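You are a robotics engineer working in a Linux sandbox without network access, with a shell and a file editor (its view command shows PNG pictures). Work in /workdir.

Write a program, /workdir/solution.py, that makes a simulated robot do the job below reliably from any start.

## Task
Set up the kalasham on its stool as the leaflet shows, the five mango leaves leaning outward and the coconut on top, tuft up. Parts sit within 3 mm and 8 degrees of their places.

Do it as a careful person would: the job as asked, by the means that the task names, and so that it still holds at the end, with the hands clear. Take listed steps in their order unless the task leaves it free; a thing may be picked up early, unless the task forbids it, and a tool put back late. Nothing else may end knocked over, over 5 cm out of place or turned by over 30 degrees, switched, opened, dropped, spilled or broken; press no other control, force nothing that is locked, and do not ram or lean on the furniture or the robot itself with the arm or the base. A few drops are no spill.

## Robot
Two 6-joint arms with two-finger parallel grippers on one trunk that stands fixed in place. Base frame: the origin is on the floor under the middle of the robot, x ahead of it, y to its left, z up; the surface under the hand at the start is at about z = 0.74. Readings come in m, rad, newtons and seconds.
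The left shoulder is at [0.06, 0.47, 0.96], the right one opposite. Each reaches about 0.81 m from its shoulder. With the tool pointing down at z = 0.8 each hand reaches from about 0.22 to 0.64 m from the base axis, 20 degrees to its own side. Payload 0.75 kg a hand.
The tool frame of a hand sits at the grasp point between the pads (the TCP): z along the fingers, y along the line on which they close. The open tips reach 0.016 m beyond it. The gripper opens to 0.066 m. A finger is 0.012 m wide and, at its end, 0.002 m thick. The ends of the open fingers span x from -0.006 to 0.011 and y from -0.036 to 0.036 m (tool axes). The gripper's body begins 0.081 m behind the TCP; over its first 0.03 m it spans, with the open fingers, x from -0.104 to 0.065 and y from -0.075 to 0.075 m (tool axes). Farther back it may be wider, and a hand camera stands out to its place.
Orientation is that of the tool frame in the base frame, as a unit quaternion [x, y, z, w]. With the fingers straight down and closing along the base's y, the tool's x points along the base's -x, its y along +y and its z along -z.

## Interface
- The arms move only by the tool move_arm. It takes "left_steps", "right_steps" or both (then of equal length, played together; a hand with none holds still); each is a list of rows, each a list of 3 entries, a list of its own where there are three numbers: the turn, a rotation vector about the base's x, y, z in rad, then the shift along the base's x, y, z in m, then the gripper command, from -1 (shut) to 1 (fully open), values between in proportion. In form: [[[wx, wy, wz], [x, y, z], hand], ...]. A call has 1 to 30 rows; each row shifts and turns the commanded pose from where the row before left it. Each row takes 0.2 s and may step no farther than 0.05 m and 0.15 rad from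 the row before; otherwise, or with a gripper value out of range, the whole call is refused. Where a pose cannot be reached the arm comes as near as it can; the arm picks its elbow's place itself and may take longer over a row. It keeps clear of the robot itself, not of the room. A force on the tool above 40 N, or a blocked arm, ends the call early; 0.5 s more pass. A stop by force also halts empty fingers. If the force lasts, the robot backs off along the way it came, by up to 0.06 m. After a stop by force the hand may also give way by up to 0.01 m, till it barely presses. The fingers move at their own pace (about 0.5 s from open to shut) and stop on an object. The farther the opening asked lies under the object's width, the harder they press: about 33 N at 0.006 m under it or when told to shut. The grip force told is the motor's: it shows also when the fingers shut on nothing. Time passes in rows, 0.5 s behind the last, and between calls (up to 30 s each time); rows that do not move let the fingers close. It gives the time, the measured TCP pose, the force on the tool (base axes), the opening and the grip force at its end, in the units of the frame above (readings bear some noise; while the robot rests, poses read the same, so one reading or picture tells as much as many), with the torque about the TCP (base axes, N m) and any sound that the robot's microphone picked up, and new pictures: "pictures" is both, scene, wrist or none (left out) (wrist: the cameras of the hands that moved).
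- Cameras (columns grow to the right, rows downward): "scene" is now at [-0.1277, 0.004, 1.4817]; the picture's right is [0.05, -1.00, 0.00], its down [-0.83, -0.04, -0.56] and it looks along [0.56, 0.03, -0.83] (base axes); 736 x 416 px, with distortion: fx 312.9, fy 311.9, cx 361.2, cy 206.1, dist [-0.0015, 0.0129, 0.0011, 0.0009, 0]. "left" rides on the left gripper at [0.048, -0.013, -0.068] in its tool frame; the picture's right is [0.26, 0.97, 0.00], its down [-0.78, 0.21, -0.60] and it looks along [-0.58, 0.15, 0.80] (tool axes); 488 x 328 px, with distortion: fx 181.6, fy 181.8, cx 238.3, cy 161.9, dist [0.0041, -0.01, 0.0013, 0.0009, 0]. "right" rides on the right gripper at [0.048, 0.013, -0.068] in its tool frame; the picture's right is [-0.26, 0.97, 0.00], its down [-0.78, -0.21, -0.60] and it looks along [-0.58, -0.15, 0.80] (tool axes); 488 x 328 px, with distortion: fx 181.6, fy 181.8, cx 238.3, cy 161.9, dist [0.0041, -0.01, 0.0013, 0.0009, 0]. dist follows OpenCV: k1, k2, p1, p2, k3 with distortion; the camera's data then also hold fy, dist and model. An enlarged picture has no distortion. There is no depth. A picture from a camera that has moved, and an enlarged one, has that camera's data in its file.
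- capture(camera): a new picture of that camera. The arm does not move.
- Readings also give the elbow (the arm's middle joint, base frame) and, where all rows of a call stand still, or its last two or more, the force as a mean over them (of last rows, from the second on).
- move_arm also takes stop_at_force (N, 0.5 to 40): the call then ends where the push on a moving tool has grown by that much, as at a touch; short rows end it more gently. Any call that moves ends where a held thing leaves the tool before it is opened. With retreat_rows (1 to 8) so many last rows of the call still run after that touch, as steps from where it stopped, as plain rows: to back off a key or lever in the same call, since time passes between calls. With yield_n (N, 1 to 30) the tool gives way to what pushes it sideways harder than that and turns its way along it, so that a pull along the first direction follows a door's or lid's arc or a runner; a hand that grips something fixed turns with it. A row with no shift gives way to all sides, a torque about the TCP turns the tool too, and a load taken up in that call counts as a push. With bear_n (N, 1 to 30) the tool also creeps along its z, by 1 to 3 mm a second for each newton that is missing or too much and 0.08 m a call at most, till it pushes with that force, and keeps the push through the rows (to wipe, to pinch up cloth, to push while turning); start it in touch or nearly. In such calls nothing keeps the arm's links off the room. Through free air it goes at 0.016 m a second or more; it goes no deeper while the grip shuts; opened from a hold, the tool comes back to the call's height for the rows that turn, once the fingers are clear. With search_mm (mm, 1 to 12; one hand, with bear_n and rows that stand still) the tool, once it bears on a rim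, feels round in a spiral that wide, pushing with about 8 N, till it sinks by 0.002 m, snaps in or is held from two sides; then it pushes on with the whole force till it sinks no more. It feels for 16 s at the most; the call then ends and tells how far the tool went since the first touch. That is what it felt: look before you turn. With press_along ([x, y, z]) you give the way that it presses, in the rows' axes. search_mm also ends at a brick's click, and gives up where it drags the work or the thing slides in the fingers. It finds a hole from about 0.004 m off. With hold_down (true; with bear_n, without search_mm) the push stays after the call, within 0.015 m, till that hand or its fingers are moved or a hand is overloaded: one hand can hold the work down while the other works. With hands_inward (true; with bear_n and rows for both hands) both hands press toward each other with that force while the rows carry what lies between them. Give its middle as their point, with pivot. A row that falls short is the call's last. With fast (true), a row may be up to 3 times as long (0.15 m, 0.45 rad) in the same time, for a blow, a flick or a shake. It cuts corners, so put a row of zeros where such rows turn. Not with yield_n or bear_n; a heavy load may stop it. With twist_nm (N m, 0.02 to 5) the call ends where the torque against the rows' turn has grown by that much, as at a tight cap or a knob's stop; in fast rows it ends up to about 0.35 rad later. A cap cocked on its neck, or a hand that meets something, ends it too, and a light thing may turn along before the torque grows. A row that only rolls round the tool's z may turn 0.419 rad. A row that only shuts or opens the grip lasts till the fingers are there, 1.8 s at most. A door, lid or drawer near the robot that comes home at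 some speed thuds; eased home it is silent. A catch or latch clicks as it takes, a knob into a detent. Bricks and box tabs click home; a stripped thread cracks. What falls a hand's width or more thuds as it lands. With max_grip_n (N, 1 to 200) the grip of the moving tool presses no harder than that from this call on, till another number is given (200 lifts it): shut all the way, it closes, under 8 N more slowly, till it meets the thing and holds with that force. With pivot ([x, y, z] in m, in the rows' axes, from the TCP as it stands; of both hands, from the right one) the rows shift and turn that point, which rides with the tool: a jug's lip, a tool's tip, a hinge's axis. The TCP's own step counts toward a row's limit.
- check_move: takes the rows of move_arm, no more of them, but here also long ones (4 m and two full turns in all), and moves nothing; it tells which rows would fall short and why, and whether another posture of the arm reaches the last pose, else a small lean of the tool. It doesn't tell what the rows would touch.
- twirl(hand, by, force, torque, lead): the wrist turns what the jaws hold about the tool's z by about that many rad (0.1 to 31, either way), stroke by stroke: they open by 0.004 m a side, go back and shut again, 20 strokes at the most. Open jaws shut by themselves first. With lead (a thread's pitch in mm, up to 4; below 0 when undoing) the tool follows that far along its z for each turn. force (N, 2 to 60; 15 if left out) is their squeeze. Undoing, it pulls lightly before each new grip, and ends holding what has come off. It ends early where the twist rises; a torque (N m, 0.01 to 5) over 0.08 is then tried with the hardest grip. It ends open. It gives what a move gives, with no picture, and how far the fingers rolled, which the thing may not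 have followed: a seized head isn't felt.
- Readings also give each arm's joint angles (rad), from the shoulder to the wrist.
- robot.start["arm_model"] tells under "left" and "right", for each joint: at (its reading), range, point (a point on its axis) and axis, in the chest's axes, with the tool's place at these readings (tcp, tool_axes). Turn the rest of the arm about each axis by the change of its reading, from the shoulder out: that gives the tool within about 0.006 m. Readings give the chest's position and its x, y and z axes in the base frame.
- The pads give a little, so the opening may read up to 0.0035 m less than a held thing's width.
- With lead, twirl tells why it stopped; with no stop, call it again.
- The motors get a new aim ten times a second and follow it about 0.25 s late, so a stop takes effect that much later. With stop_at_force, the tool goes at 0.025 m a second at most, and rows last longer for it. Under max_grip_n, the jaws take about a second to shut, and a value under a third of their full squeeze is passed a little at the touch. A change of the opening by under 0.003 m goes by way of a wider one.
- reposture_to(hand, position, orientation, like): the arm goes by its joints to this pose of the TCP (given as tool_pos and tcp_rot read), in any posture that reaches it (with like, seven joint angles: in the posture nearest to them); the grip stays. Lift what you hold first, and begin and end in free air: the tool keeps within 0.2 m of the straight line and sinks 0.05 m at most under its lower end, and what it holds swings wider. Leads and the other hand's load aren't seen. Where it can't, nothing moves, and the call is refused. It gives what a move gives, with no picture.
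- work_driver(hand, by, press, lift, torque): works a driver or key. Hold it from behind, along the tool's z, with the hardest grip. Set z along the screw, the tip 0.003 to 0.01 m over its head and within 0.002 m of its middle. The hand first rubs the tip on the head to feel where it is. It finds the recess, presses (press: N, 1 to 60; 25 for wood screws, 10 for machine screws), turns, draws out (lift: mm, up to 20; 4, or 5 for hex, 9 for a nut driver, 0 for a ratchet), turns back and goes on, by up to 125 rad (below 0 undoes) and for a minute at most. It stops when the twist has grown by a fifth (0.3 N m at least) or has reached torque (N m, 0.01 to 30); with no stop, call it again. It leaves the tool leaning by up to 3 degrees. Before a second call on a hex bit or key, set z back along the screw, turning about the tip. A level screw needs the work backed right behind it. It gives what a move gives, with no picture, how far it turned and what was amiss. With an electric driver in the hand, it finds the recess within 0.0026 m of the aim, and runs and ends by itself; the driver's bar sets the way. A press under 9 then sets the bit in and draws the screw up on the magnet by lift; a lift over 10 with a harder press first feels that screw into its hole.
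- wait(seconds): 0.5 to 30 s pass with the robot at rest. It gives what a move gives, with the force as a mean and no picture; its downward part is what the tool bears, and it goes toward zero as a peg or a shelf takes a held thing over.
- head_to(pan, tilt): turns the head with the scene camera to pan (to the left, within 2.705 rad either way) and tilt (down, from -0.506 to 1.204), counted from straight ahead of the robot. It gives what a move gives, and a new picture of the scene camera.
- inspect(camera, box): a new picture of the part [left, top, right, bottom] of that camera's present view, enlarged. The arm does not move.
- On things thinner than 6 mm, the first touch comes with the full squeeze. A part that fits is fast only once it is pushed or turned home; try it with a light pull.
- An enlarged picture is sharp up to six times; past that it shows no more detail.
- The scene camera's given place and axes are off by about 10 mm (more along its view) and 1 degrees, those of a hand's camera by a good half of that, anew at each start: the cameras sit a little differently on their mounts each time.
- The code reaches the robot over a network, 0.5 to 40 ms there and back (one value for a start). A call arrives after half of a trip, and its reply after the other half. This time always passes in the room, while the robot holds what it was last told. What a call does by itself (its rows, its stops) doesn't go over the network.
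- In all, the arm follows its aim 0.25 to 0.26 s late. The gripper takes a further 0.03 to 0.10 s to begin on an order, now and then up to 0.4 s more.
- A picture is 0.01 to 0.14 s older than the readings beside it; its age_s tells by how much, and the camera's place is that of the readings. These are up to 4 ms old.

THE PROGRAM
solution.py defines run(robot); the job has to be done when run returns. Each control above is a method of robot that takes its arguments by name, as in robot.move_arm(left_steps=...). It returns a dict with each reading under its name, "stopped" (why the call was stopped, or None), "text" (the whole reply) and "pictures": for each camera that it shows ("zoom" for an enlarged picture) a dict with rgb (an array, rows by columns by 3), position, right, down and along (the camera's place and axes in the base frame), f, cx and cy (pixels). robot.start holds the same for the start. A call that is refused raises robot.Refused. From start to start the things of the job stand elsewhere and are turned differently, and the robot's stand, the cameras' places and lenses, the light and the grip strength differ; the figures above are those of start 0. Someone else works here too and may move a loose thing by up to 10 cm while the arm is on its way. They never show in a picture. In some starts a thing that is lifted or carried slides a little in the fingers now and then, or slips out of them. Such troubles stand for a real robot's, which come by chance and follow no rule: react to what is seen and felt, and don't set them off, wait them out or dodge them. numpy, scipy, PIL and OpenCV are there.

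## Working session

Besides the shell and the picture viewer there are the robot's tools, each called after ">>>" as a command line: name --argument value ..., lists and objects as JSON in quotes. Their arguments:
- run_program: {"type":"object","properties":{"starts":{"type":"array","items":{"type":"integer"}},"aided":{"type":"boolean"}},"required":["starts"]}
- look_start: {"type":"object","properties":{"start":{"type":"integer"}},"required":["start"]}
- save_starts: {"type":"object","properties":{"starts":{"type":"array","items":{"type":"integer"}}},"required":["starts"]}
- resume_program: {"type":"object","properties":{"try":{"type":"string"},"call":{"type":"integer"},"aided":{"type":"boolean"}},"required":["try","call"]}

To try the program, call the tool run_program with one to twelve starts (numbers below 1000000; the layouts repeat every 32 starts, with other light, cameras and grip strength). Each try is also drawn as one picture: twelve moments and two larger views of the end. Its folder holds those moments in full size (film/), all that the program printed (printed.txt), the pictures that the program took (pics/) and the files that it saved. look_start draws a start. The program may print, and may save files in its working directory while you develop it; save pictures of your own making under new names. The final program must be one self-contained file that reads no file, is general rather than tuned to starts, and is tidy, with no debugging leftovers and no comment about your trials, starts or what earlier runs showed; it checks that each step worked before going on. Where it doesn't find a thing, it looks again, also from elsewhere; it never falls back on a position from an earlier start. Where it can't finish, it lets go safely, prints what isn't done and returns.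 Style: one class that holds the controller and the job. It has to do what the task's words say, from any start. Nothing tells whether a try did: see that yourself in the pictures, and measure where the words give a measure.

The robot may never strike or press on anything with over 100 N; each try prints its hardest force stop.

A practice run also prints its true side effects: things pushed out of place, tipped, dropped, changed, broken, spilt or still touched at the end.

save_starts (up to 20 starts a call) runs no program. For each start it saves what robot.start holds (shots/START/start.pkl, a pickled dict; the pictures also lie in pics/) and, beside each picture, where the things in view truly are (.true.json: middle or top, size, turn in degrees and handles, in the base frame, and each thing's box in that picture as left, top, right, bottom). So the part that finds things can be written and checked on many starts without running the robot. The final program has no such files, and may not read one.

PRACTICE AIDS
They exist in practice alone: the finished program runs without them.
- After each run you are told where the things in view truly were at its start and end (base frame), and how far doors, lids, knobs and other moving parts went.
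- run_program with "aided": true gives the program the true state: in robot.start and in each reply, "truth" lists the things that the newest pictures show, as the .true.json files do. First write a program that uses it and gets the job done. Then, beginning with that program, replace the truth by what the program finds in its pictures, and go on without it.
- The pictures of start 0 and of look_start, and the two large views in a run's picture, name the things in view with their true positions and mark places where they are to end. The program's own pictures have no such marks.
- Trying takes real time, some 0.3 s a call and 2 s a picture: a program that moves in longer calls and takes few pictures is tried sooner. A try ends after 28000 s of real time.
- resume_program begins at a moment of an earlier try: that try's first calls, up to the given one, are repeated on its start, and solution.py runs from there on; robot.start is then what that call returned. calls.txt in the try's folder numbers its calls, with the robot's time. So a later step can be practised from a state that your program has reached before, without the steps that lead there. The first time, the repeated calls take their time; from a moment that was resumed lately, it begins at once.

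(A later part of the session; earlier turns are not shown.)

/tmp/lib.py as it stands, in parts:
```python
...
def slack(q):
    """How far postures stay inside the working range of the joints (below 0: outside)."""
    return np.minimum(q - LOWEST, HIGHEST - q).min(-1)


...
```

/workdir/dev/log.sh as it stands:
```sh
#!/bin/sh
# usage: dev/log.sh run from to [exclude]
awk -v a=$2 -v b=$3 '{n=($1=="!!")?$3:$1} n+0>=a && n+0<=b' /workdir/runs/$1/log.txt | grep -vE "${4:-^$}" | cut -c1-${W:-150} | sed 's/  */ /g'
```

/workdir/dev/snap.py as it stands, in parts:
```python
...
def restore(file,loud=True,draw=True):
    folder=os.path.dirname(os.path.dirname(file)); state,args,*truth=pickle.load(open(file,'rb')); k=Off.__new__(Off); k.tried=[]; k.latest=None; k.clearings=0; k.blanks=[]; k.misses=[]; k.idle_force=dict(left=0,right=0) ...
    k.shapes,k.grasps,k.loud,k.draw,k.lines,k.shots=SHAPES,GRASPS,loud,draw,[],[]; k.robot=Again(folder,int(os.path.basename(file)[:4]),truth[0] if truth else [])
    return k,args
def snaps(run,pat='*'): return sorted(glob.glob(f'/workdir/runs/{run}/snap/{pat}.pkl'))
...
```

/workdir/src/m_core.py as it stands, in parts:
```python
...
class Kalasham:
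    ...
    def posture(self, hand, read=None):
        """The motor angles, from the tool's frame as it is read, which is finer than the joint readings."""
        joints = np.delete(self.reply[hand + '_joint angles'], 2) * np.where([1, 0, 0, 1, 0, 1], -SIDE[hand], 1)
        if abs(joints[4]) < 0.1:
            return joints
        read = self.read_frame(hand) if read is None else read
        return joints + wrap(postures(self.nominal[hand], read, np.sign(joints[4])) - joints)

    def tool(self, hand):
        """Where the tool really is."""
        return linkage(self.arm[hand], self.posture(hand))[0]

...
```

```bash
cd /workdir; cut -c1-170 runs/038_start357/log.txt | grep -vE "settle|fit stool|posts" | sed -n 8,40p; cut -c1-170 runs/038_start364/log.txt | grep -vE "settle|fit stool|posts"| sed -n 8,70p
```

```text
  52  109s   see collar scene ['collar 0.73 err[-2  0  1] tilt 2/0']
  52  109s   see marigold scene ['marigold 0.75 err[-1  0  0] tilt 1/0']
  52  109s   see ring scene ['ring 0.70 err[-1  0  0] tilt 1/0']
  52  109s   see leaf scene ['leaf1 0.89 err[-2  1  0] tilt 59/58', 'leaf2 0.83 err[ 1 -1  0] tilt 55/55', 'leaf3 0.72 err[-4  3  3] tilt 67/66', 'leaf4 0.66 err[ 14  -6 
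  55  120s   see collar right ['collar 0.75 err[-3  1  3] tilt 1/0']
  55  120s approach right collar w9 tip [-37. -24.  25.] cost -2.8
  58  124s   fit collar 0.67 0.78/290 0.67/365 moved 3.4mm 0.8° err[0 0 2] tilt 0/0
  62  133s   grip right miss [-0.  -0.4 -0.3] -> [-1.1 -0.5 -0.7] w 8.5 F 31.0 lean 42
  65  135s   load collar 0.71 0.85/181 0.70/316 tries 1 shift [0.7 0.3 0.5] turn [-0. -0. -0.] w 8.5 err[-1  0  1] tilt 1/0
  69  148s   grip right miss [ 1.1 -1.3 -0.4] -> [ 3.3 -2.   1.6] w 40.3 F 0.0 lean 81
  70  150s FLIPPED -0.4515420105802372
  76  162s   see collar right ['collar 0.61 err[0 1 2] tilt 178/180']
  76  162s approach right collar w3 tip [-17.  13.  12.] cost 1.0
  79  168s   fit collar 0.63 0.73/162 0.61/201 moved 0.7mm 1.8° err[1 1 2] tilt 179/180
  84  179s   grip right miss [-0.6  0.   0.2] -> [-0.2 -0.2  0.1] w 3.3 F 31.2 lean 1
  87  182s   load collar 0.62 0.74/75 0.60/172 tries 1 shift [-0.2  0.2  0.8] turn [-0. -1.  2.] w 3.3 err[1 1 1] tilt 179/180
  87  182s pass right
  88  188s approach left collar w9 tip [-34. -29.  24.] cost 0.0
  91  194s   fit collar 0.58 0.70/284 0.70/200 moved 3.7mm 1.1° err[-1  2 -1] tilt 133/133
  95  202s   grip left miss [-1.5 -0.1  1.4] -> [-0.2 -0.5  0.9] w 8.6 F 30.5 lean 94
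  96  204s   grip right miss [ 2.4 -0.6 -2.7] -> [ 2.5 -0.1 -2.2] w 15.4 F 0.1 lean 48
 100  208s   load collar 0.58 0.75/139 0.68/227 tries 1 shift [ 1.4 -0.4  2. ] turn [-0. -0.  0.] w 8.6 err[ 0  1 -1] tilt 133/133
 100  208s WOULD BRING -0.68
 100  208s put down left
 106  228s   grip left miss [ 0.9 -1.6  1.8] -> [ 1.  -2.5  1.9] w 18.2 F 0.1 lean 42
 108  235s CYCLE done
 111  239s   see collar left ['collar 0.75 err[-3 -1  3] tilt 1/0']
 111  239s approach left collar w9 tip [-35. -28.  25.] cost -2.8
 114  242s   fit collar 0.73 0.81/329 0.75/199 moved 1.0mm 0.9° err[-2 -1  2] tilt 0/0
 120  255s   grip left miss [1.2 2.4 1.4] -> [1.9 3.1 0.2] w 0.0 F 22.0 lean 42
 121  257s   grip left miss [1.9 3.1 0.2] -> [ 1.7  3.1 -0. ] w 21.0 F 0.0 lean 42
 122  259s SETBACK Setback: the fingers shut to 0 mm instead of 9.
 122  259s review
  61  120s   see collar scene ['collar 0.71 err[-3  2  1] tilt 2/0']
  61  120s   see marigold scene ['marigold 0.63 err[3 2 0] tilt 1/0']
  61  120s   see ring scene ['ring 0.70 err[-1  2  1] tilt 9/11']
  61  120s   see leaf scene ['leaf1 0.87 err[-5 -2  0] tilt 55/55', 'leaf2 0.78 err[-6  3  1] tilt 74/75', 'leaf3 0.69 err[-3  2  1] tilt 66/66']
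  64  129s   see collar right ['collar 0.74 err[-4  3  3] tilt 1/0']
  64  129s approach right collar w9 tip [-37. -24.  25.] cost -2.8
  67  132s   fit collar 0.68 0.76/287 0.70/364 moved 2.3mm 0.9° err[-3  2  1] tilt 1/0
  71  140s   grip right miss [ 0.6 -0.5 -0.5] -> [ 0.2 -0.4 -0.5] w 8.5 F 33.3 lean 41
  74  143s   load collar 0.69 0.81/141 0.70/332 tries 1 shift [ 1.3 -0.  -0.2] turn [ 0. -0.  1.] w 8.5 err[-3  2  1] tilt 1/0
  78  156s   grip right miss [ 0.8 -0.3 -0.8] -> [ 2.  -1.2 -0. ] w 40.3 F 0.2 lean 84
  79  158s FLIPPED -0.4423442087006477
  85  169s   see collar right ['collar 0.64 err[-5  3  3] tilt 179/180']
  85  169s approach right collar w3 tip [-17.  13.  12.] cost 1.0
  88  175s   fit collar 0.63 0.74/174 0.62/211 moved 3.0mm 1.7° err[-4  5  2] tilt 179/180
  92  183s   grip right miss [ 1.  -0.3 -0.5] -> [ 1.  -0.2 -0.8] w 3.3 F 33.3 lean 1
  95  185s   load collar 0.60 0.68/66 0.62/174 tries 1 shift [ 0.9  0.1 -0.3] turn [ 0. -1. -0.] w 3.3 err[-4  5  1] tilt 179/180
  95  185s pass right
  96  188s approach left collar w9 tip [44. -4. 24.] cost 0.0
  99  194s   fit collar 0.59 0.63/327 0.66/191 moved 1.5mm 0.7° err[-3  2  2] tilt 136/135
 103  203s   grip left miss [0.9 0.8 1.8] -> [1.4 0.3 2. ] w 8.4 F 33.2 lean 94
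 104  205s   grip right miss [ 3.1 -0.  -1. ] -> [3.1 1.6 1.1] w 15.5 F 0.1 lean 45
 108  210s   load collar 0.64 0.66/117 0.68/195 tries 1 shift [-1.7 -0.3  1.8] turn [ 0. -0.  0.] w 8.4 err[-2  2  2] tilt 135/135
 108  210s WOULD BRING -0.71
 108  210s put down left
 114  229s   grip left miss [-0.1 -1.5  2. ] -> [ 0.3 -2.   2.4] w 18.3 F 0.0 lean 42
 116  234s CYCLE done
 119  239s   see collar left ['collar 0.71 err[-3  1  4] tilt 1/0']
 119  239s approach left collar w9 tip [12. 43. 25.] cost -2.8
 122  243s   fit collar 0.72 0.81/297 0.76/361 moved 1.4mm 0.5° err[-2  2  3] tilt 1/0
 128  256s   grip left miss [ 0.1 -0.4 -0.2] -> [ 0.6 -2.4  0.2] w 8.4 F 32.9 lean 42
 131  258s   load collar 0.77 0.78/129 0.82/224 tries 1 shift [-0.1  0.2  1. ] turn [-0. -0. -0.] w 8.4 err[-2  1  2] tilt 1/0
 135  270s   grip left miss [-1.5 -0.3 -0.8] -> [1.4 0.9 0.9] w 40.4 F 0.5 lean 92
 136  272s FLIPPED -0.5553512129148156
 142  284s   see collar left ['collar 0.61 err[-1  1  3] tilt 178/180']
 142  284s approach left collar w3 tip [ 7. 20. 12.] cost 1.0
 145  288s   fit collar 0.62 0.73/138 0.61/209 moved 0.9mm 2.0° err[-1  1  3] tilt 179/180
 151  301s   grip left miss [ 0.7 -0.9  0.9] -> [ 0.6 -0.7  0.8] w 3.3 F 32.8 lean 1
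 154  303s   load collar 0.58 0.65/59 0.58/130 tries 1 shift [0.9 0.  1.8] turn [ 0. -2. -1.] w 3.3 err[0 1 2] tilt 179/179
 154  303s pass left
 155  309s approach right collar w9 tip [-34.  29.  24.] cost 0.0
 158  315s   fit collar 0.60 0.71/339 0.61/212 moved 3.4mm 1.6° err[1 0 0] tilt 118/118
 162  323s   grip right miss [-0.3  0.7  0.3] -> [ 0.2  0.9 -0.1] w 8.2 F 33.2 lean 76
 163  325s   grip left miss [0.7 0.8 1.2] -> [1.7 0.7 3.7] w 15.1 F 0.0 lean 62
 167  330s   load collar 0.61 0.83/110 0.64/232 tries 1 shift [ 1.2 -0.3  0.2] turn [0. 0. 0.] w 8.2 err[0 1 0] tilt 118/118
 167  330s WOULD BRING -0.47
 167  330s put down right
 172  348s   grip right miss [ 0.2 -0.   2.7] -> [0.5 1.5 2.9] w 18.3 F 0.0 lean 42
 174  354s CYCLE done
 174  354s END Not in place: ring, pot, marigold, collar, leaf1, leaf2, leaf3, leaf4, leaf5, coconut.
 174  354s cpu 21.122141173
```

```bash
cd /workdir && dev/log.sh 035_start322 60 275 "posts" | cut -c1-140 | awk 'NR<40 || NR>88' | head -90
```

```text
 61 113s fit ring 0.70 0.68/127 0.76/156 moved 0.9mm 0.3° err[-1 1 0] tilt 0/0
 65 122s settle x3 [-1.1 0.3 0.6]
 67 125s grip left miss [0.5 0.4 1.3] -> [0.3 0. 1.6] w 6.6 F 21.0 lean 42
 70 128s load ring 0.78 0.75/54 0.86/107 tries 1 shift [2.2 0.5 2.8] turn [-3. 1. 3.] w 6.5 err[0 1 0] tilt 1/1
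 71 133s place left ring
 72 136s settle x1 [0.6 1. 2.3]
 76 141s fit ring 0.74 0.64/36 0.85/54 0.82/116 moved 1.7mm 0.7° err[0 0 2] tilt 1/1
 76 141s fit stool 0.57 0.69/125 0.85/63 0.24/99 moved 0.3mm 0.1° err[48 22 0] tilt 0/0
 78 146s settle x2 [-0.2 -0.4 0.9]
 81 146s fit ring 0.75 0.62/37 0.85/57 0.86/121 moved 1.5mm 0.3° err[0 0 1] tilt 1/1
 81 146s fit stool 0.40 0.38/108 0.46/63 0.37/100 moved 2.6mm 0.1° err[48 22 0] tilt 0/0
 81 146s SETBACK Setback: the ring and the stool cannot be made out together.
 85 157s load ring 0.85 0.88/55 0.92/108 tries 1 shift [-0.1 0.4 -0.2] turn [ 0. 0. -1.] w 5.8 err[-1 1 0] tilt 1/2
 85 157s review
 86 157s fit stool 0.34 0.34/235 moved 8.2mm 0.0° err[48 22 0] tilt 0/0
 99 157s fit stool 0.74 0.75/234 moved 0.7mm 0.0° err[0 0 0] tilt 0/0
 99 157s reviewed []
 100 162s place left ring
 101 165s settle x1 [-0. 0.1 1.5]
 105 170s fit ring 0.75 0.67/62 0.80/55 0.85/136 moved 1.6mm 0.3° err[0 0 1] tilt 1/1
 105 170s fit stool 0.75 0.72/133 0.91/66 0.71/152 moved 0.2mm 0.1° err[0 0 0] tilt 0/0
 110 181s settle x5 [ 0.6 0.2 -0.7]
 113 181s fit ring 0.74 0.65/62 0.76/54 0.82/134 moved 1.8mm 0.1° err[-1 0 0] tilt 1/1
 113 181s fit stool 0.80 0.69/120 0.89/50 0.87/129 moved 0.5mm 0.0° err[0 0 0] tilt 0/0
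 117 183s fit ring 0.73 0.68/60 0.76/55 0.79/134 moved 0.3mm 0.1° err[-1 0 0] tilt 1/1
 117 183s fit stool 0.81 0.69/116 0.94/45 0.89/112 moved 0.6mm 0.1° err[0 0 0] tilt 0/0
 117 183s misfit ring [ 0.5 -1.3 6.1] 1.0°
 124 197s settle x6 [-0.1 0.1 0.4]
 127 197s fit ring 0.73 0.64/62 0.74/57 0.83/137 moved 0.6mm 0.4° err[0 0 1] tilt 1/1
 127 197s fit stool 0.79 0.68/126 0.85/64 0.89/119 moved 1.8mm 0.0° err[0 0 0] tilt 0/0
 132 208s settle x5 [ 0.4 -0.7 1. ]
 135 208s fit ring 0.72 0.65/62 0.70/55 0.81/136 moved 0.4mm 0.3° err[-1 0 0] tilt 1/1
 135 208s fit stool 0.74 0.67/127 0.75/61 0.82/130 moved 0.3mm 0.1° err[0 0 0] tilt 0/0
 139 211s fit ring 0.72 0.66/62 0.68/55 0.83/136 moved 0.2mm 0.2° err[0 0 0] tilt 1/1
 139 211s fit stool 0.83 0.69/114 0.92/55 0.96/90 moved 0.1mm 0.0° err[0 0 0] tilt 0/0
 139 211s misfit ring [ 1.4 -3.3 6.5] 1.1°
 141 215s settle x1 [-0.1 0.4 0.7]
 144 215s fit ring 0.73 0.68/62 0.71/55 0.83/136 moved 0.4mm 0.9° err[-1 0 0] tilt 2/2
 144 215s fit stool 0.79 0.69/128 0.86/55 0.87/132 moved 0.1mm 0.0° err[0 0 0] tilt 0/0
 267 411s fit ring 0.71 0.66/61 0.65/56 0.84/135 moved 0.1mm 0.2° err[0 1 0] tilt 0/0
 267 411s fit stool 0.75 0.66/124 0.86/54 0.80/117 moved 0.1mm 0.0° err[0 0 0] tilt 0/0
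 271 414s fit ring 0.74 0.70/61 0.63/57 0.88/135 moved 0.1mm 0.3° err[-1 0 0] tilt 1/1
 271 414s fit stool 0.79 0.68/112 0.85/55 0.90/99 moved 0.0mm 0.0° err[0 0 0] tilt 0/0
 271 414s misfit ring [ 0.5 -3.2 6.5] 0.8°
```

```bash
cd /workdir && dev/log.sh 035_start322 140 330 "posts|fit " | cut -c1-100 | paste - - | column -t -s$'\t' | cut -c1-170; export OMP_NUM_THREADS=1; python3 - <<'EOF'
import sys; sys.path.insert(0,'/workdir/dev')
from snap import *
k,_=restore(snaps('035_start322','0135_measure')[0]); print(k.posture('left'), slack(k.posture('left')), k.tool('left')); L=k.robot.L
for i in range(128,141): 
    r=L[i][2]
    if L[i][0]=='move_arm': print(i,np.array(r['left_joint angles']),r['left_tool_pos'],r['left_contact_force'],len(L[i][1].get('left_steps',[])))
EOF
```

```text
[-0.794  0.968  1.014 -0.659  0.651 -2.1  ] 0.27728115090616645 [[ 0.139 -0.983  0.121  0.473]
 [-0.743 -0.185 -0.643 -0.055]
 [ 0.654 -0.001 -0.756  0.809]
 [ 0.     0.     0.     1.   ]]
128 [0.791 0.967 0.    1.021 0.663 0.651 2.098] [0.4723, -0.0533, 0.8084] [-8.5, 8.4, 1.5] 8
129 [0.794 0.967 0.    1.019 0.667 0.642 2.098] [0.4726, -0.0551, 0.8097] [-8.7, 9.5, 0.9] 8
130 [0.794 0.972 0.    1.011 0.663 0.648 2.094] [0.4722, -0.056, 0.809] [-9.2, 9.7, 1.4] 8
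131 [0.792 0.969 0.    1.016 0.672 0.649 2.089] [0.472, -0.0553, 0.809] [-9.5, 9.6, 1.2] 8
132 [0.794 0.969 0.    1.014 0.661 0.648 2.096] [0.4724, -0.0552, 0.8098] [-8.5, 9.1, 0.8] 8
136 [0.794 0.981 0.    1.016 0.688 0.634 2.07 ] [0.4721, -0.0566, 0.8042] [0.6, 1.5, 3.0] 7
140 [0.796 0.967 0.    1.023 0.684 0.634 2.073] [0.4719, -0.0571, 0.8107] [10.0, -10.7, -6.3] 5bash: column: command not found
```

```bash
cd /workdir && cat dev/build.sh && dev/build.sh && wc -l solution.py src/* && ls runs | tail -12
```

```text
#!/bin/sh
# usage: dev/build.sh [experiment]   (no argument: the final program)
cd /workdir
if [ -n "$1" ]; then cat src/[a-y]_*.py dev/rec.py dev/$1.py > solution.py; else cat src/[a-z]_*.py > solution.py; fi
python3 -c "compile(open('solution.py').read(),'solution.py','exec')"
  2749 solution.py
   120 src/a_math.py
    70 src/b_arm.py
   353 src/c_solids.py
   246 src/d_vision.py
   111 src/e_dots.py
   324 src/f_find.py
   173 src/g_grasps.py
   184 src/m_core.py
   125 src/n_route.py
    56 src/o_calib.py
   219 src/p_look.py
   171 src/q_plan.py
   311 src/r_skills.py
    84 src/s_nudge.py
   196 src/t_job.py
     6 src/z_run.py
  5498 total
035_start325
035_start327
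035_start328
035_start343
036_start356
036_start357
036_start361
036_start364
037_start357
037_start364
038_start357
038_start364
```

```bash
cd /workdir && cat src/r_skills.py
```

```text
    # ------------------------------------------------------------ taking, passing and setting down

    def approach(self, hand, name, grasp):
        """Brings the open fingers before a part, where that hand's camera sees it well, and measures it again."""
        T, middle = self.where(name), self.middle(name)
        before_it = back(T @ grasp['at'], STANDOFF)
        tools = [turned(back(before_it, far), turn, middle)
                 for far, turn in zip(self.random.uniform(0, 0.03, 60), self.random.normal(0, 20 * DEG, (60, 3)))]
        q, straight = postures(self.arm[hand], np.array(tools)), self.reach(hand, before_it)
        things = self.obstacles(hand)
        q = q[(slack(q) > 0.05) & (travel(q, straight) < 0.17) & (self.clearance(hand, q, things, WIDEST) > 6 * MM)]
        self.opening[hand] = WIDEST if len(q) else grasp['opening']
        others = [thing for thing in things if length((thing[1] - T).ravel()) > 1e-9]
        focus = carry(T @ grasp['at'], FINGERTIP)
        post = self.best_view(hand, q[:16], [(self.shape(name), T)], focus, others, straight)[0] if len(q) else straight
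        self.go(hand, post, still=3)
        own, head = self.views((hand, 'scene'), self.extent(name), name)
        worth, = self.measure({name: doubt(3 * MM, 4 * DEG)}, [dict(own, doubt=doubt(0, 0)), dict(head, doubt=VIEW_DOUBT[1])])
        if worth < SURE:
            raise Setback(f'the {kind_of(name)} is not where it was')

    def pinch(self, hand, tool, grasp):
        """Goes in to a tool frame and shuts the fingers. Gives the part's frame in the tool's, as it should be then."""
        self.opening[hand] = grasp['opening']
        self.go(hand, self.reach(hand, back(tool, 45 * MM)), still=2)
        self.settle(hand, back(tool, 22 * MM), tool, limit=1.1 * MM)
        self.glide(hand, back(tool, 11 * MM), tool, still=2)
        self.grip(hand, 0, max_grip_n=int(grasp['force']))
        if 'base' in grasp and grasp['width'] + 6 * MM < self.width(hand) < 22 * MM:
            # The leaf has jammed half rolled against the felt; lifted, it rolls on.
            self.glide(hand, raised(self.tool(hand), 8 * MM), still=3)
        width = self.width(hand)
        if abs(width - grasp['width']) < 6 * MM and width > grasp['width'] / 2 - 1.2 * MM and not self.empty(hand):
            return inverse(grasp['holds'])
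        if 'base' in grasp and abs(width - self.grasps['leaf']['width'][grasp['base']]) < 6 * MM < width:
            return inverse(grasp['at'])
        self.let_go(hand, grasp['opening'])
        raise Setback(f'the fingers shut to {width / MM:.0f} mm instead of {grasp["width"] / MM:.0f}')

    def let_go(self, hand, opening):
        """Opens the fingers and draws them back."""
        if self.held[hand] is not None:
            name = self.held[hand][0]
            if self.held[OTHER[hand]] is None or self.held[OTHER[hand]][0] != name:
                self.at[name] = self.where(name)
        self.held[hand] = None
        self.grip(hand, opening)
        tool = linkage(self.arm[hand], self.wanted[hand])[0]
        way = np.array([back(tool, far * MM) for far in (10, 20, 32, 45)])
        self.glide(hand, *way[slack(postures(self.arm[hand], way)) > -0.05], pace=0.25)

    def come_to(self, name):
        """Brings a hand before a loose part. Gives the hand, its grasp and the part's frame as that hand sees it."""
        _, hand, grasp = self.best_grasp(name, self.at[name])
        for _ in range(3):
            if hand is None:
                raise Setback(f'there is no way to grasp the {kind_of(name)}')
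            self.rest(OTHER[hand])
            self.approach(hand, name, grasp)
            seen = self.at[name]
            sunk = lowered(self.shape(name), seen, -UP, self.ground())[2, 3] - seen[2, 3]
            sunk = sunk if -3 * MM < sunk < 6 * MM else 0
            self.at[name] = raised(seen, sunk)
            looker, (_, hand, grasp) = hand, self.best_grasp(name, self.at[name], loyalty=3)
            if hand == looker and travel(postures(self.arm[hand], back(seen @ grasp['at'], STANDOFF)), self.wanted[hand]) < 0.25:
                return hand, grasp, seen
        raise Setback(f'no grasp of the {kind_of(name)} stays possible')

    def take(self, name):
        """Picks a loose part up. A grasp that fails is remembered."""
        hand, grasp, seen = self.come_to(name)
        self.tried.append(seen @ grasp['at'])
        self.held[hand] = (name, self.pinch(hand, seen @ grasp['at'], grasp))
        if name == 'pot' and self.round_neck('marigold'):
            del self.at['marigold']
        self.done = [other for other in self.done if other != name and other in self.at]
        self.lift(hand, grasp['opening'], self.at.pop(name))
        self.tried.pop()

    def draw_out(self, hand):
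        """Draws a leaf up out of its slot, in a grip too light to wedge it there."""
        tool = self.tool(hand)
        self.play(hand, [], still=4, max_grip_n=5)
        for step in range(9):
            risen = (self.tool(hand) - tool)[2, 3]
            if risen > 17 * MM:
                return self.play(hand, [], still=5, max_grip_n=FULL_GRIP)
            q = self.reach(hand, raised(tool, risen + 4 * MM))
            self.play(hand, [q + (0.2 + 0.05 * step) * SAG * levers(self.arm[hand], q, FINGERTIP)], still=2)
        self.glide(hand, self.tool(hand))
        self.play(hand, [], still=1, max_grip_n=FULL_GRIP)
        raise Setback('the leaf is stuck in its slot')

    def lift(self, hand, opening, T):
        """Lifts what the fingers have shut on from a frame. If it is stuck or not held well, it is let go again."""
        name, tool = self.held[hand][0], self.tool(hand)
        low, high = raised(tool, 25 * MM), raised(tool, rise(kind_of(name), T))
        try:
            if name in LEAVES and T[2, 2] > 0.97:
                self.draw_out(hand)
            self.glide(hand, low, high, pace=0.25, still=3)
            self.learn(hand, 0.7)
            if not self.check_load(hand):
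                self.go(hand, self.reach(hand, high))
                self.glide(hand, low, raised(tool, 3 * MM), pace=0.25)
                raise Setback(f'the {kind_of(name)} is not in the hand as it should be')
        except Setback:
            self.let_go(hand, opening)
            self.at[name] = T
            raise

    def show(self, hand):
        """Raises and turns a hand so that the head sees more of its load."""
        (name, G), tool = self.held[hand], self.tool(hand)
        tools = [raised(turned(tool, turn, tool[:3, 3]), 50 * MM) for turn in self.random.normal(0, 35 * DEG, (80, 3))]
        q = postures(self.arm[hand], np.array(tools))
        q = q[(slack(q) > 0.08) & (travel(q, self.wanted[hand]) < 0.35)]
        q = q[self.clearance(hand, q, self.obstacles(hand), carried=self.held[hand]) > 12 * MM][:12]

        def doubt_left(posture):
            limbs = self.limbs(hand, posture)
            T = limbs[0][1] @ G
            return blur(self.insight('scene', self.head, [(self.shape(name), T)], carry(T, self.shape(name)['middle']), limbs))

        if len(q):
            self.go(hand, min(q, key=doubt_left), still=3)

    def check_load(self, hand):
        """Measures how a part lies in the fingers. Gives whether it was seen there."""
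        for attempt in range(3):
            if self.empty(hand):
                break
            if attempt:
                self.show(hand)
            if self.measure_load(hand, 1 + attempt):
                return True
        return False

    def measure_load(self, hand, leeway):
        name, G = self.held[hand]
        tool, shape = self.tool(hand), self.shape(name)
        views = self.views((hand, 'scene'), self.extent(name, leeway * 30 * MM), name)
        views = [dict(views[0], doubt=doubt(0.3 * MM, 0)), dict(views[1], doubt=VIEW_DOUBT[1] * leeway)]
        best, turns = dict(worth=0), [tool[:3, 1] * swung for swung in (0, 18, -18, 36, -36, 60, -60, 90, -90)]
        if name in LEAVES:
            turns[3:3] = [(tool @ G)[:3, 2] * rolled for rolled in (20, -20, 90, -90)]
        for turn in turns:
            T = turned(tool @ G, turn * DEG, carry(tool, FINGERTIP))
            spread = swinging(tool, carry(T, shape['middle']), dict(coconut=5, leaf=3).get(kind_of(name), 2) * MM, 7 * DEG)
            (result,), moved = fit([(shape, T, spread)], views)
            best = max(best, rated(kind_of(name), shape, result, moved), key=lambda item: item['worth'])
            if best['worth'] > (0.65 if name == 'coconut' else 0.55):
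                break
        if best['worth'] > SURE:
            self.note(name, best['T'])
        return best['worth'] > SURE

    def centre_marigold(self):
        """Grips the marigold where it lies askew on the pot, levels it round the neck and lets it go over its seat."""
        self.count_done('marigold')
        hand, grasp, seen = self.come_to('marigold')
        self.pinch(hand, seen @ grasp['at'], grasp)
        seat = self.seat_for('marigold')
        tilts = np.linspace(rotvec(seen[:3, :3] @ seat[:3, :3].T), 0, 5)
        way = [raised(turned(seat, tilt, seat[:3, 3]), (6 + 44 * np.sin(length(tilt))) * MM) @ grasp['at'] for tilt in tilts]
        tool = raised(way[-1], -2 * MM)
        self.glide(hand, raised(self.tool(hand), 3 * MM), *way, tool, still=2)
        for _ in range(2):
            if MM < length(self.miss(hand, tool, FINGERTIP)) < 4 * MM:
                self.learn(hand, 0.8)
                self.glide(hand, tool, still=2)
        self.let_go(hand, grasp['opening'])
        self.review()

    def pass_over(self, giver):
        """Passes a part to the other hand. Gives whether a way to do so was found."""
        name, taker = self.held[giver][0], OTHER[giver]
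        plan = self.meeting(giver)
        if plan is None:
            return False
        q, grasp = plan
        self.rest(taker)
        self.go(giver, q, still=3)
        self.approach(taker, name, grasp)
        self.held[taker] = (name, self.pinch(taker, self.where(name) @ grasp['at'], grasp))
        self.let_go(giver, self.width(giver) + 12 * MM)
        self.rest(giver)
        if not self.check_load(taker):
            raise Setback(f'the {kind_of(name)} was not passed on as it should be')
        return True

    def put_down(self, hand):
        """Sets a hand's load down on the felt."""
        name, G = self.held[hand]
        goal = self.spare_place(hand)
        if goal is None:
            raise Setback(f'there is no place to put the {kind_of(name)} down')
        tool = goal @ inverse(G)
        self.go(hand, self.reach(hand, raised(tool, 40 * MM)), still=3)
        self.settle(hand, raised(tool, 12 * MM), tool, limit=2 * MM)
        self.glide(hand, raised(tool, -MM), still=2)
        self.let_go(hand, self.width(hand) + 10 * MM)

    def measure_on(self, name, posts, shift, turn, others=()):
        """Measures a part together with what it is to sit on. Gives whether both were made out."""
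        support = SEATS[kind_of(name)].support
        views = self.looks(posts, np.vstack([self.extent(name, 8 * MM), self.extent(support, 5 * MM)]))
        return min(self.measure(paired(name, shift, turn), self.veiled(views, name, support), others=others)) > SURE

    def misfit(self, name):
        """How far a part is beside its seat, how far above it, and by what angle it is off."""
        T, seat = self.where(name), self.seat_for(name)
        return length((T - seat)[:2, 3]), (T - seat)[2, 3], gap(T, seat)[1]

    def line_up(self, hand, seat, lead, posts, extra=0):
        """Brings a held part over its seat, shifted by a lead, and measures it there. Gives its height over the
        seat, the change of posture per metre of height, and by how many times the allowed it would miss going down.

        The shoulder alone does the lowering, as the other joints would stick and slip on the way."""
        name, G = self.held[hand]
        way, foot = SEATS[kind_of(name)], UP * self.shape(name)['skin'][:, 2].min()
        point, tool = carry(G, foot), shifted(seat, lead + way.entry * UP) @ inverse(G)
        q = self.reach(hand, tool)
        lift = np.eye(6)[1] / levers(self.arm[hand], q, point)[1]
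        hover = raised(linkage(self.arm[hand], q + (way.hover - way.entry) * lift)[0], extra)
        self.settle(hand, hover, raised(hover, -10 * MM), point, 0.7 * MM + extra / 8)
        if not self.measure_on(name, posts, 1.5 * MM + extra / 14, (2 + extra / (7 * MM)) * DEG):
            raise Setback(f'the {kind_of(name)} and the {way.support} cannot be made out together')
        seat = shifted(self.seat_for(name), lead)
        height = (carry(self.where(name), foot) - carry(seat, foot))[2]
        entering = linkage(self.arm[hand], self.posture(hand) - (height - way.entry) * lift)[0] @ self.held[hand][1]
        aside = length((carry(entering, foot) - carry(seat, foot))[:2])
        return height, lift, max(aside / (0.8 * MM), gap(entering, seat)[1] / way.lean)

    def bring(self, hand, seat):
        """Carries a part to well over its seat. Gives whether it still lies in the fingers as it did."""
        name, G = self.held[hand]
        self.go(hand, self.reach(hand, raised(seat, SEATS[kind_of(name)].hover + 30 * MM) @ inverse(G)), still=3)
        if name in HEAVY and not self.check_load(hand):
            raise Setback(f'the {kind_of(name)} is not in the hand as it should be')
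        return angle(G[:3, 2], self.held[hand][1][:3, 2]) < 6 * DEG

    def posts_for(self, hand, seat, enough=0.62):
        """Posts from which a held part is seen well together with its seat, out of the way of the arm that holds it."""
        name, G = self.held[hand]
        shape, way = self.shape(name), SEATS[kind_of(name)]
        high, tool, low = (raised(seat, height) @ inverse(G) for height in (way.hover + 30 * MM, way.hover, way.drop))
        arm = [limb for T in (high, low) for limb in self.limbs(hand, self.reach(hand, T))]
        arm += self.limbs(hand, self.reach(hand, back(low, 45 * MM)))[1:]
        parts, things = [(shape, tool @ G), (self.shape(way.support), self.at[way.support])], self.solids(way.support)
        focus = carry(raised(seat, way.hover - 4 * MM), UP * shape['skin'][:, 2].min())
        own = self.insight(hand, tool @ self.arm[hand]['mount'], parts, focus, things + [(arm[0][0], tool)])
        posts = self.lookouts(OTHER[hand], parts, focus, things + arm, own * (blur(own) < 5), enough)
        return posts + [(hand, None)] * int(blur(own) < 5 or len(posts) < 2)

    def place(self, hand, seat, posts):
        """Lines a held part up over its seat, by what the cameras see, lowers it and lets it go.

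        The pot and the collar have some play, which is used to keep them over the middle of the stool."""
        name = self.held[hand][0]
        way, stacked = SEATS[kind_of(name)], name in ('pot', 'collar')
        lead = limited((self.at['stool'] - seat)[:3, 3] * [1, 1, 0], MM) * stacked
        self.line_up(hand, seat, lead, posts, 14 * MM)
        for attempt in range(10):
            if attempt in (4, 7):
                posts = self.posts_for(hand, seat, 0)
            height, lift, miss = self.line_up(hand, self.seat_for(name), lead, posts)
            if miss > 1 + 0.15 * attempt:
                continue
            hover = self.wanted[hand]
            self.move(hand, [hover - (height - (way.drop or -1.5 * MM)) * lift], 0.1, still=2)
            if way.drop:
                break
            seen = self.measure_on(name, posts, 2 * MM, 3 * DEG)
            aside, above, _ = self.misfit(name)
            if name in LEAVES and aside < 3 * MM and above < way.stuck:
                self.move(hand, [self.wanted[hand] - np.clip(2 * above - 2 * MM, 0, 8 * MM) * lift], 0.1, still=1)
                break
            if name not in LEAVES and seen and aside < 1.8 * MM and above < way.stuck:
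                if not stacked or length(self.offset(name)) < (1.2 + 0.2 * attempt) * MM:
                    break
                lead = limited(lead - 0.6 * self.offset(name), 1.3 * MM)
            self.move(hand, [hover + 0.2 * height * lift], 0.15, still=1)
        else:
            raise Setback(f'the {kind_of(name)} does not go into its place')
        self.let_go(hand, self.width(hand) + 10 * MM)

    def offset(self, name):
        """How far a part is beside the middle of the stool."""
        return (self.middle(name) - self.at['stool'][:3, 3]) * [1, 1, 0]

    def sits_well(self, name):
        """Whether a part is where it belongs. A leaf that is down in its socket can't be far off; of the others,
        most is asked just after they have been put there, when they are seen best."""
        aside, above, turn = self.misfit(name)
        if name in LEAVES:
            return aside < 4 * MM and above < (4 if 'coconut' in self.done else 2.6) * MM and turn < 9 * DEG
        if name != self.latest or self.placings[name] > 3:
            return aside < 5 * MM and -6 * MM < above < 3.5 * MM and turn < 9.5 * DEG
        centred = name == 'coconut' or length(self.offset(name)) < 2.4 * MM
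        return centred and max(aside, abs(above)) < 2.3 * MM and turn < dict(collar=6, marigold=5).get(name, 3) * DEG

    def seated(self, name, posts):
        """Measures a part that has been let go on its support. Gives whether it sits well."""
        self.at[name] = self.seat_for(name)
        return self.measure_on(name, posts, 3 * MM, 5 * DEG, hanging(name, self.at[name])) and self.sits_well(name)

    def count_done(self, name):
        self.done.append(name)
        self.latest = name
        self.placings[name] += 1
```

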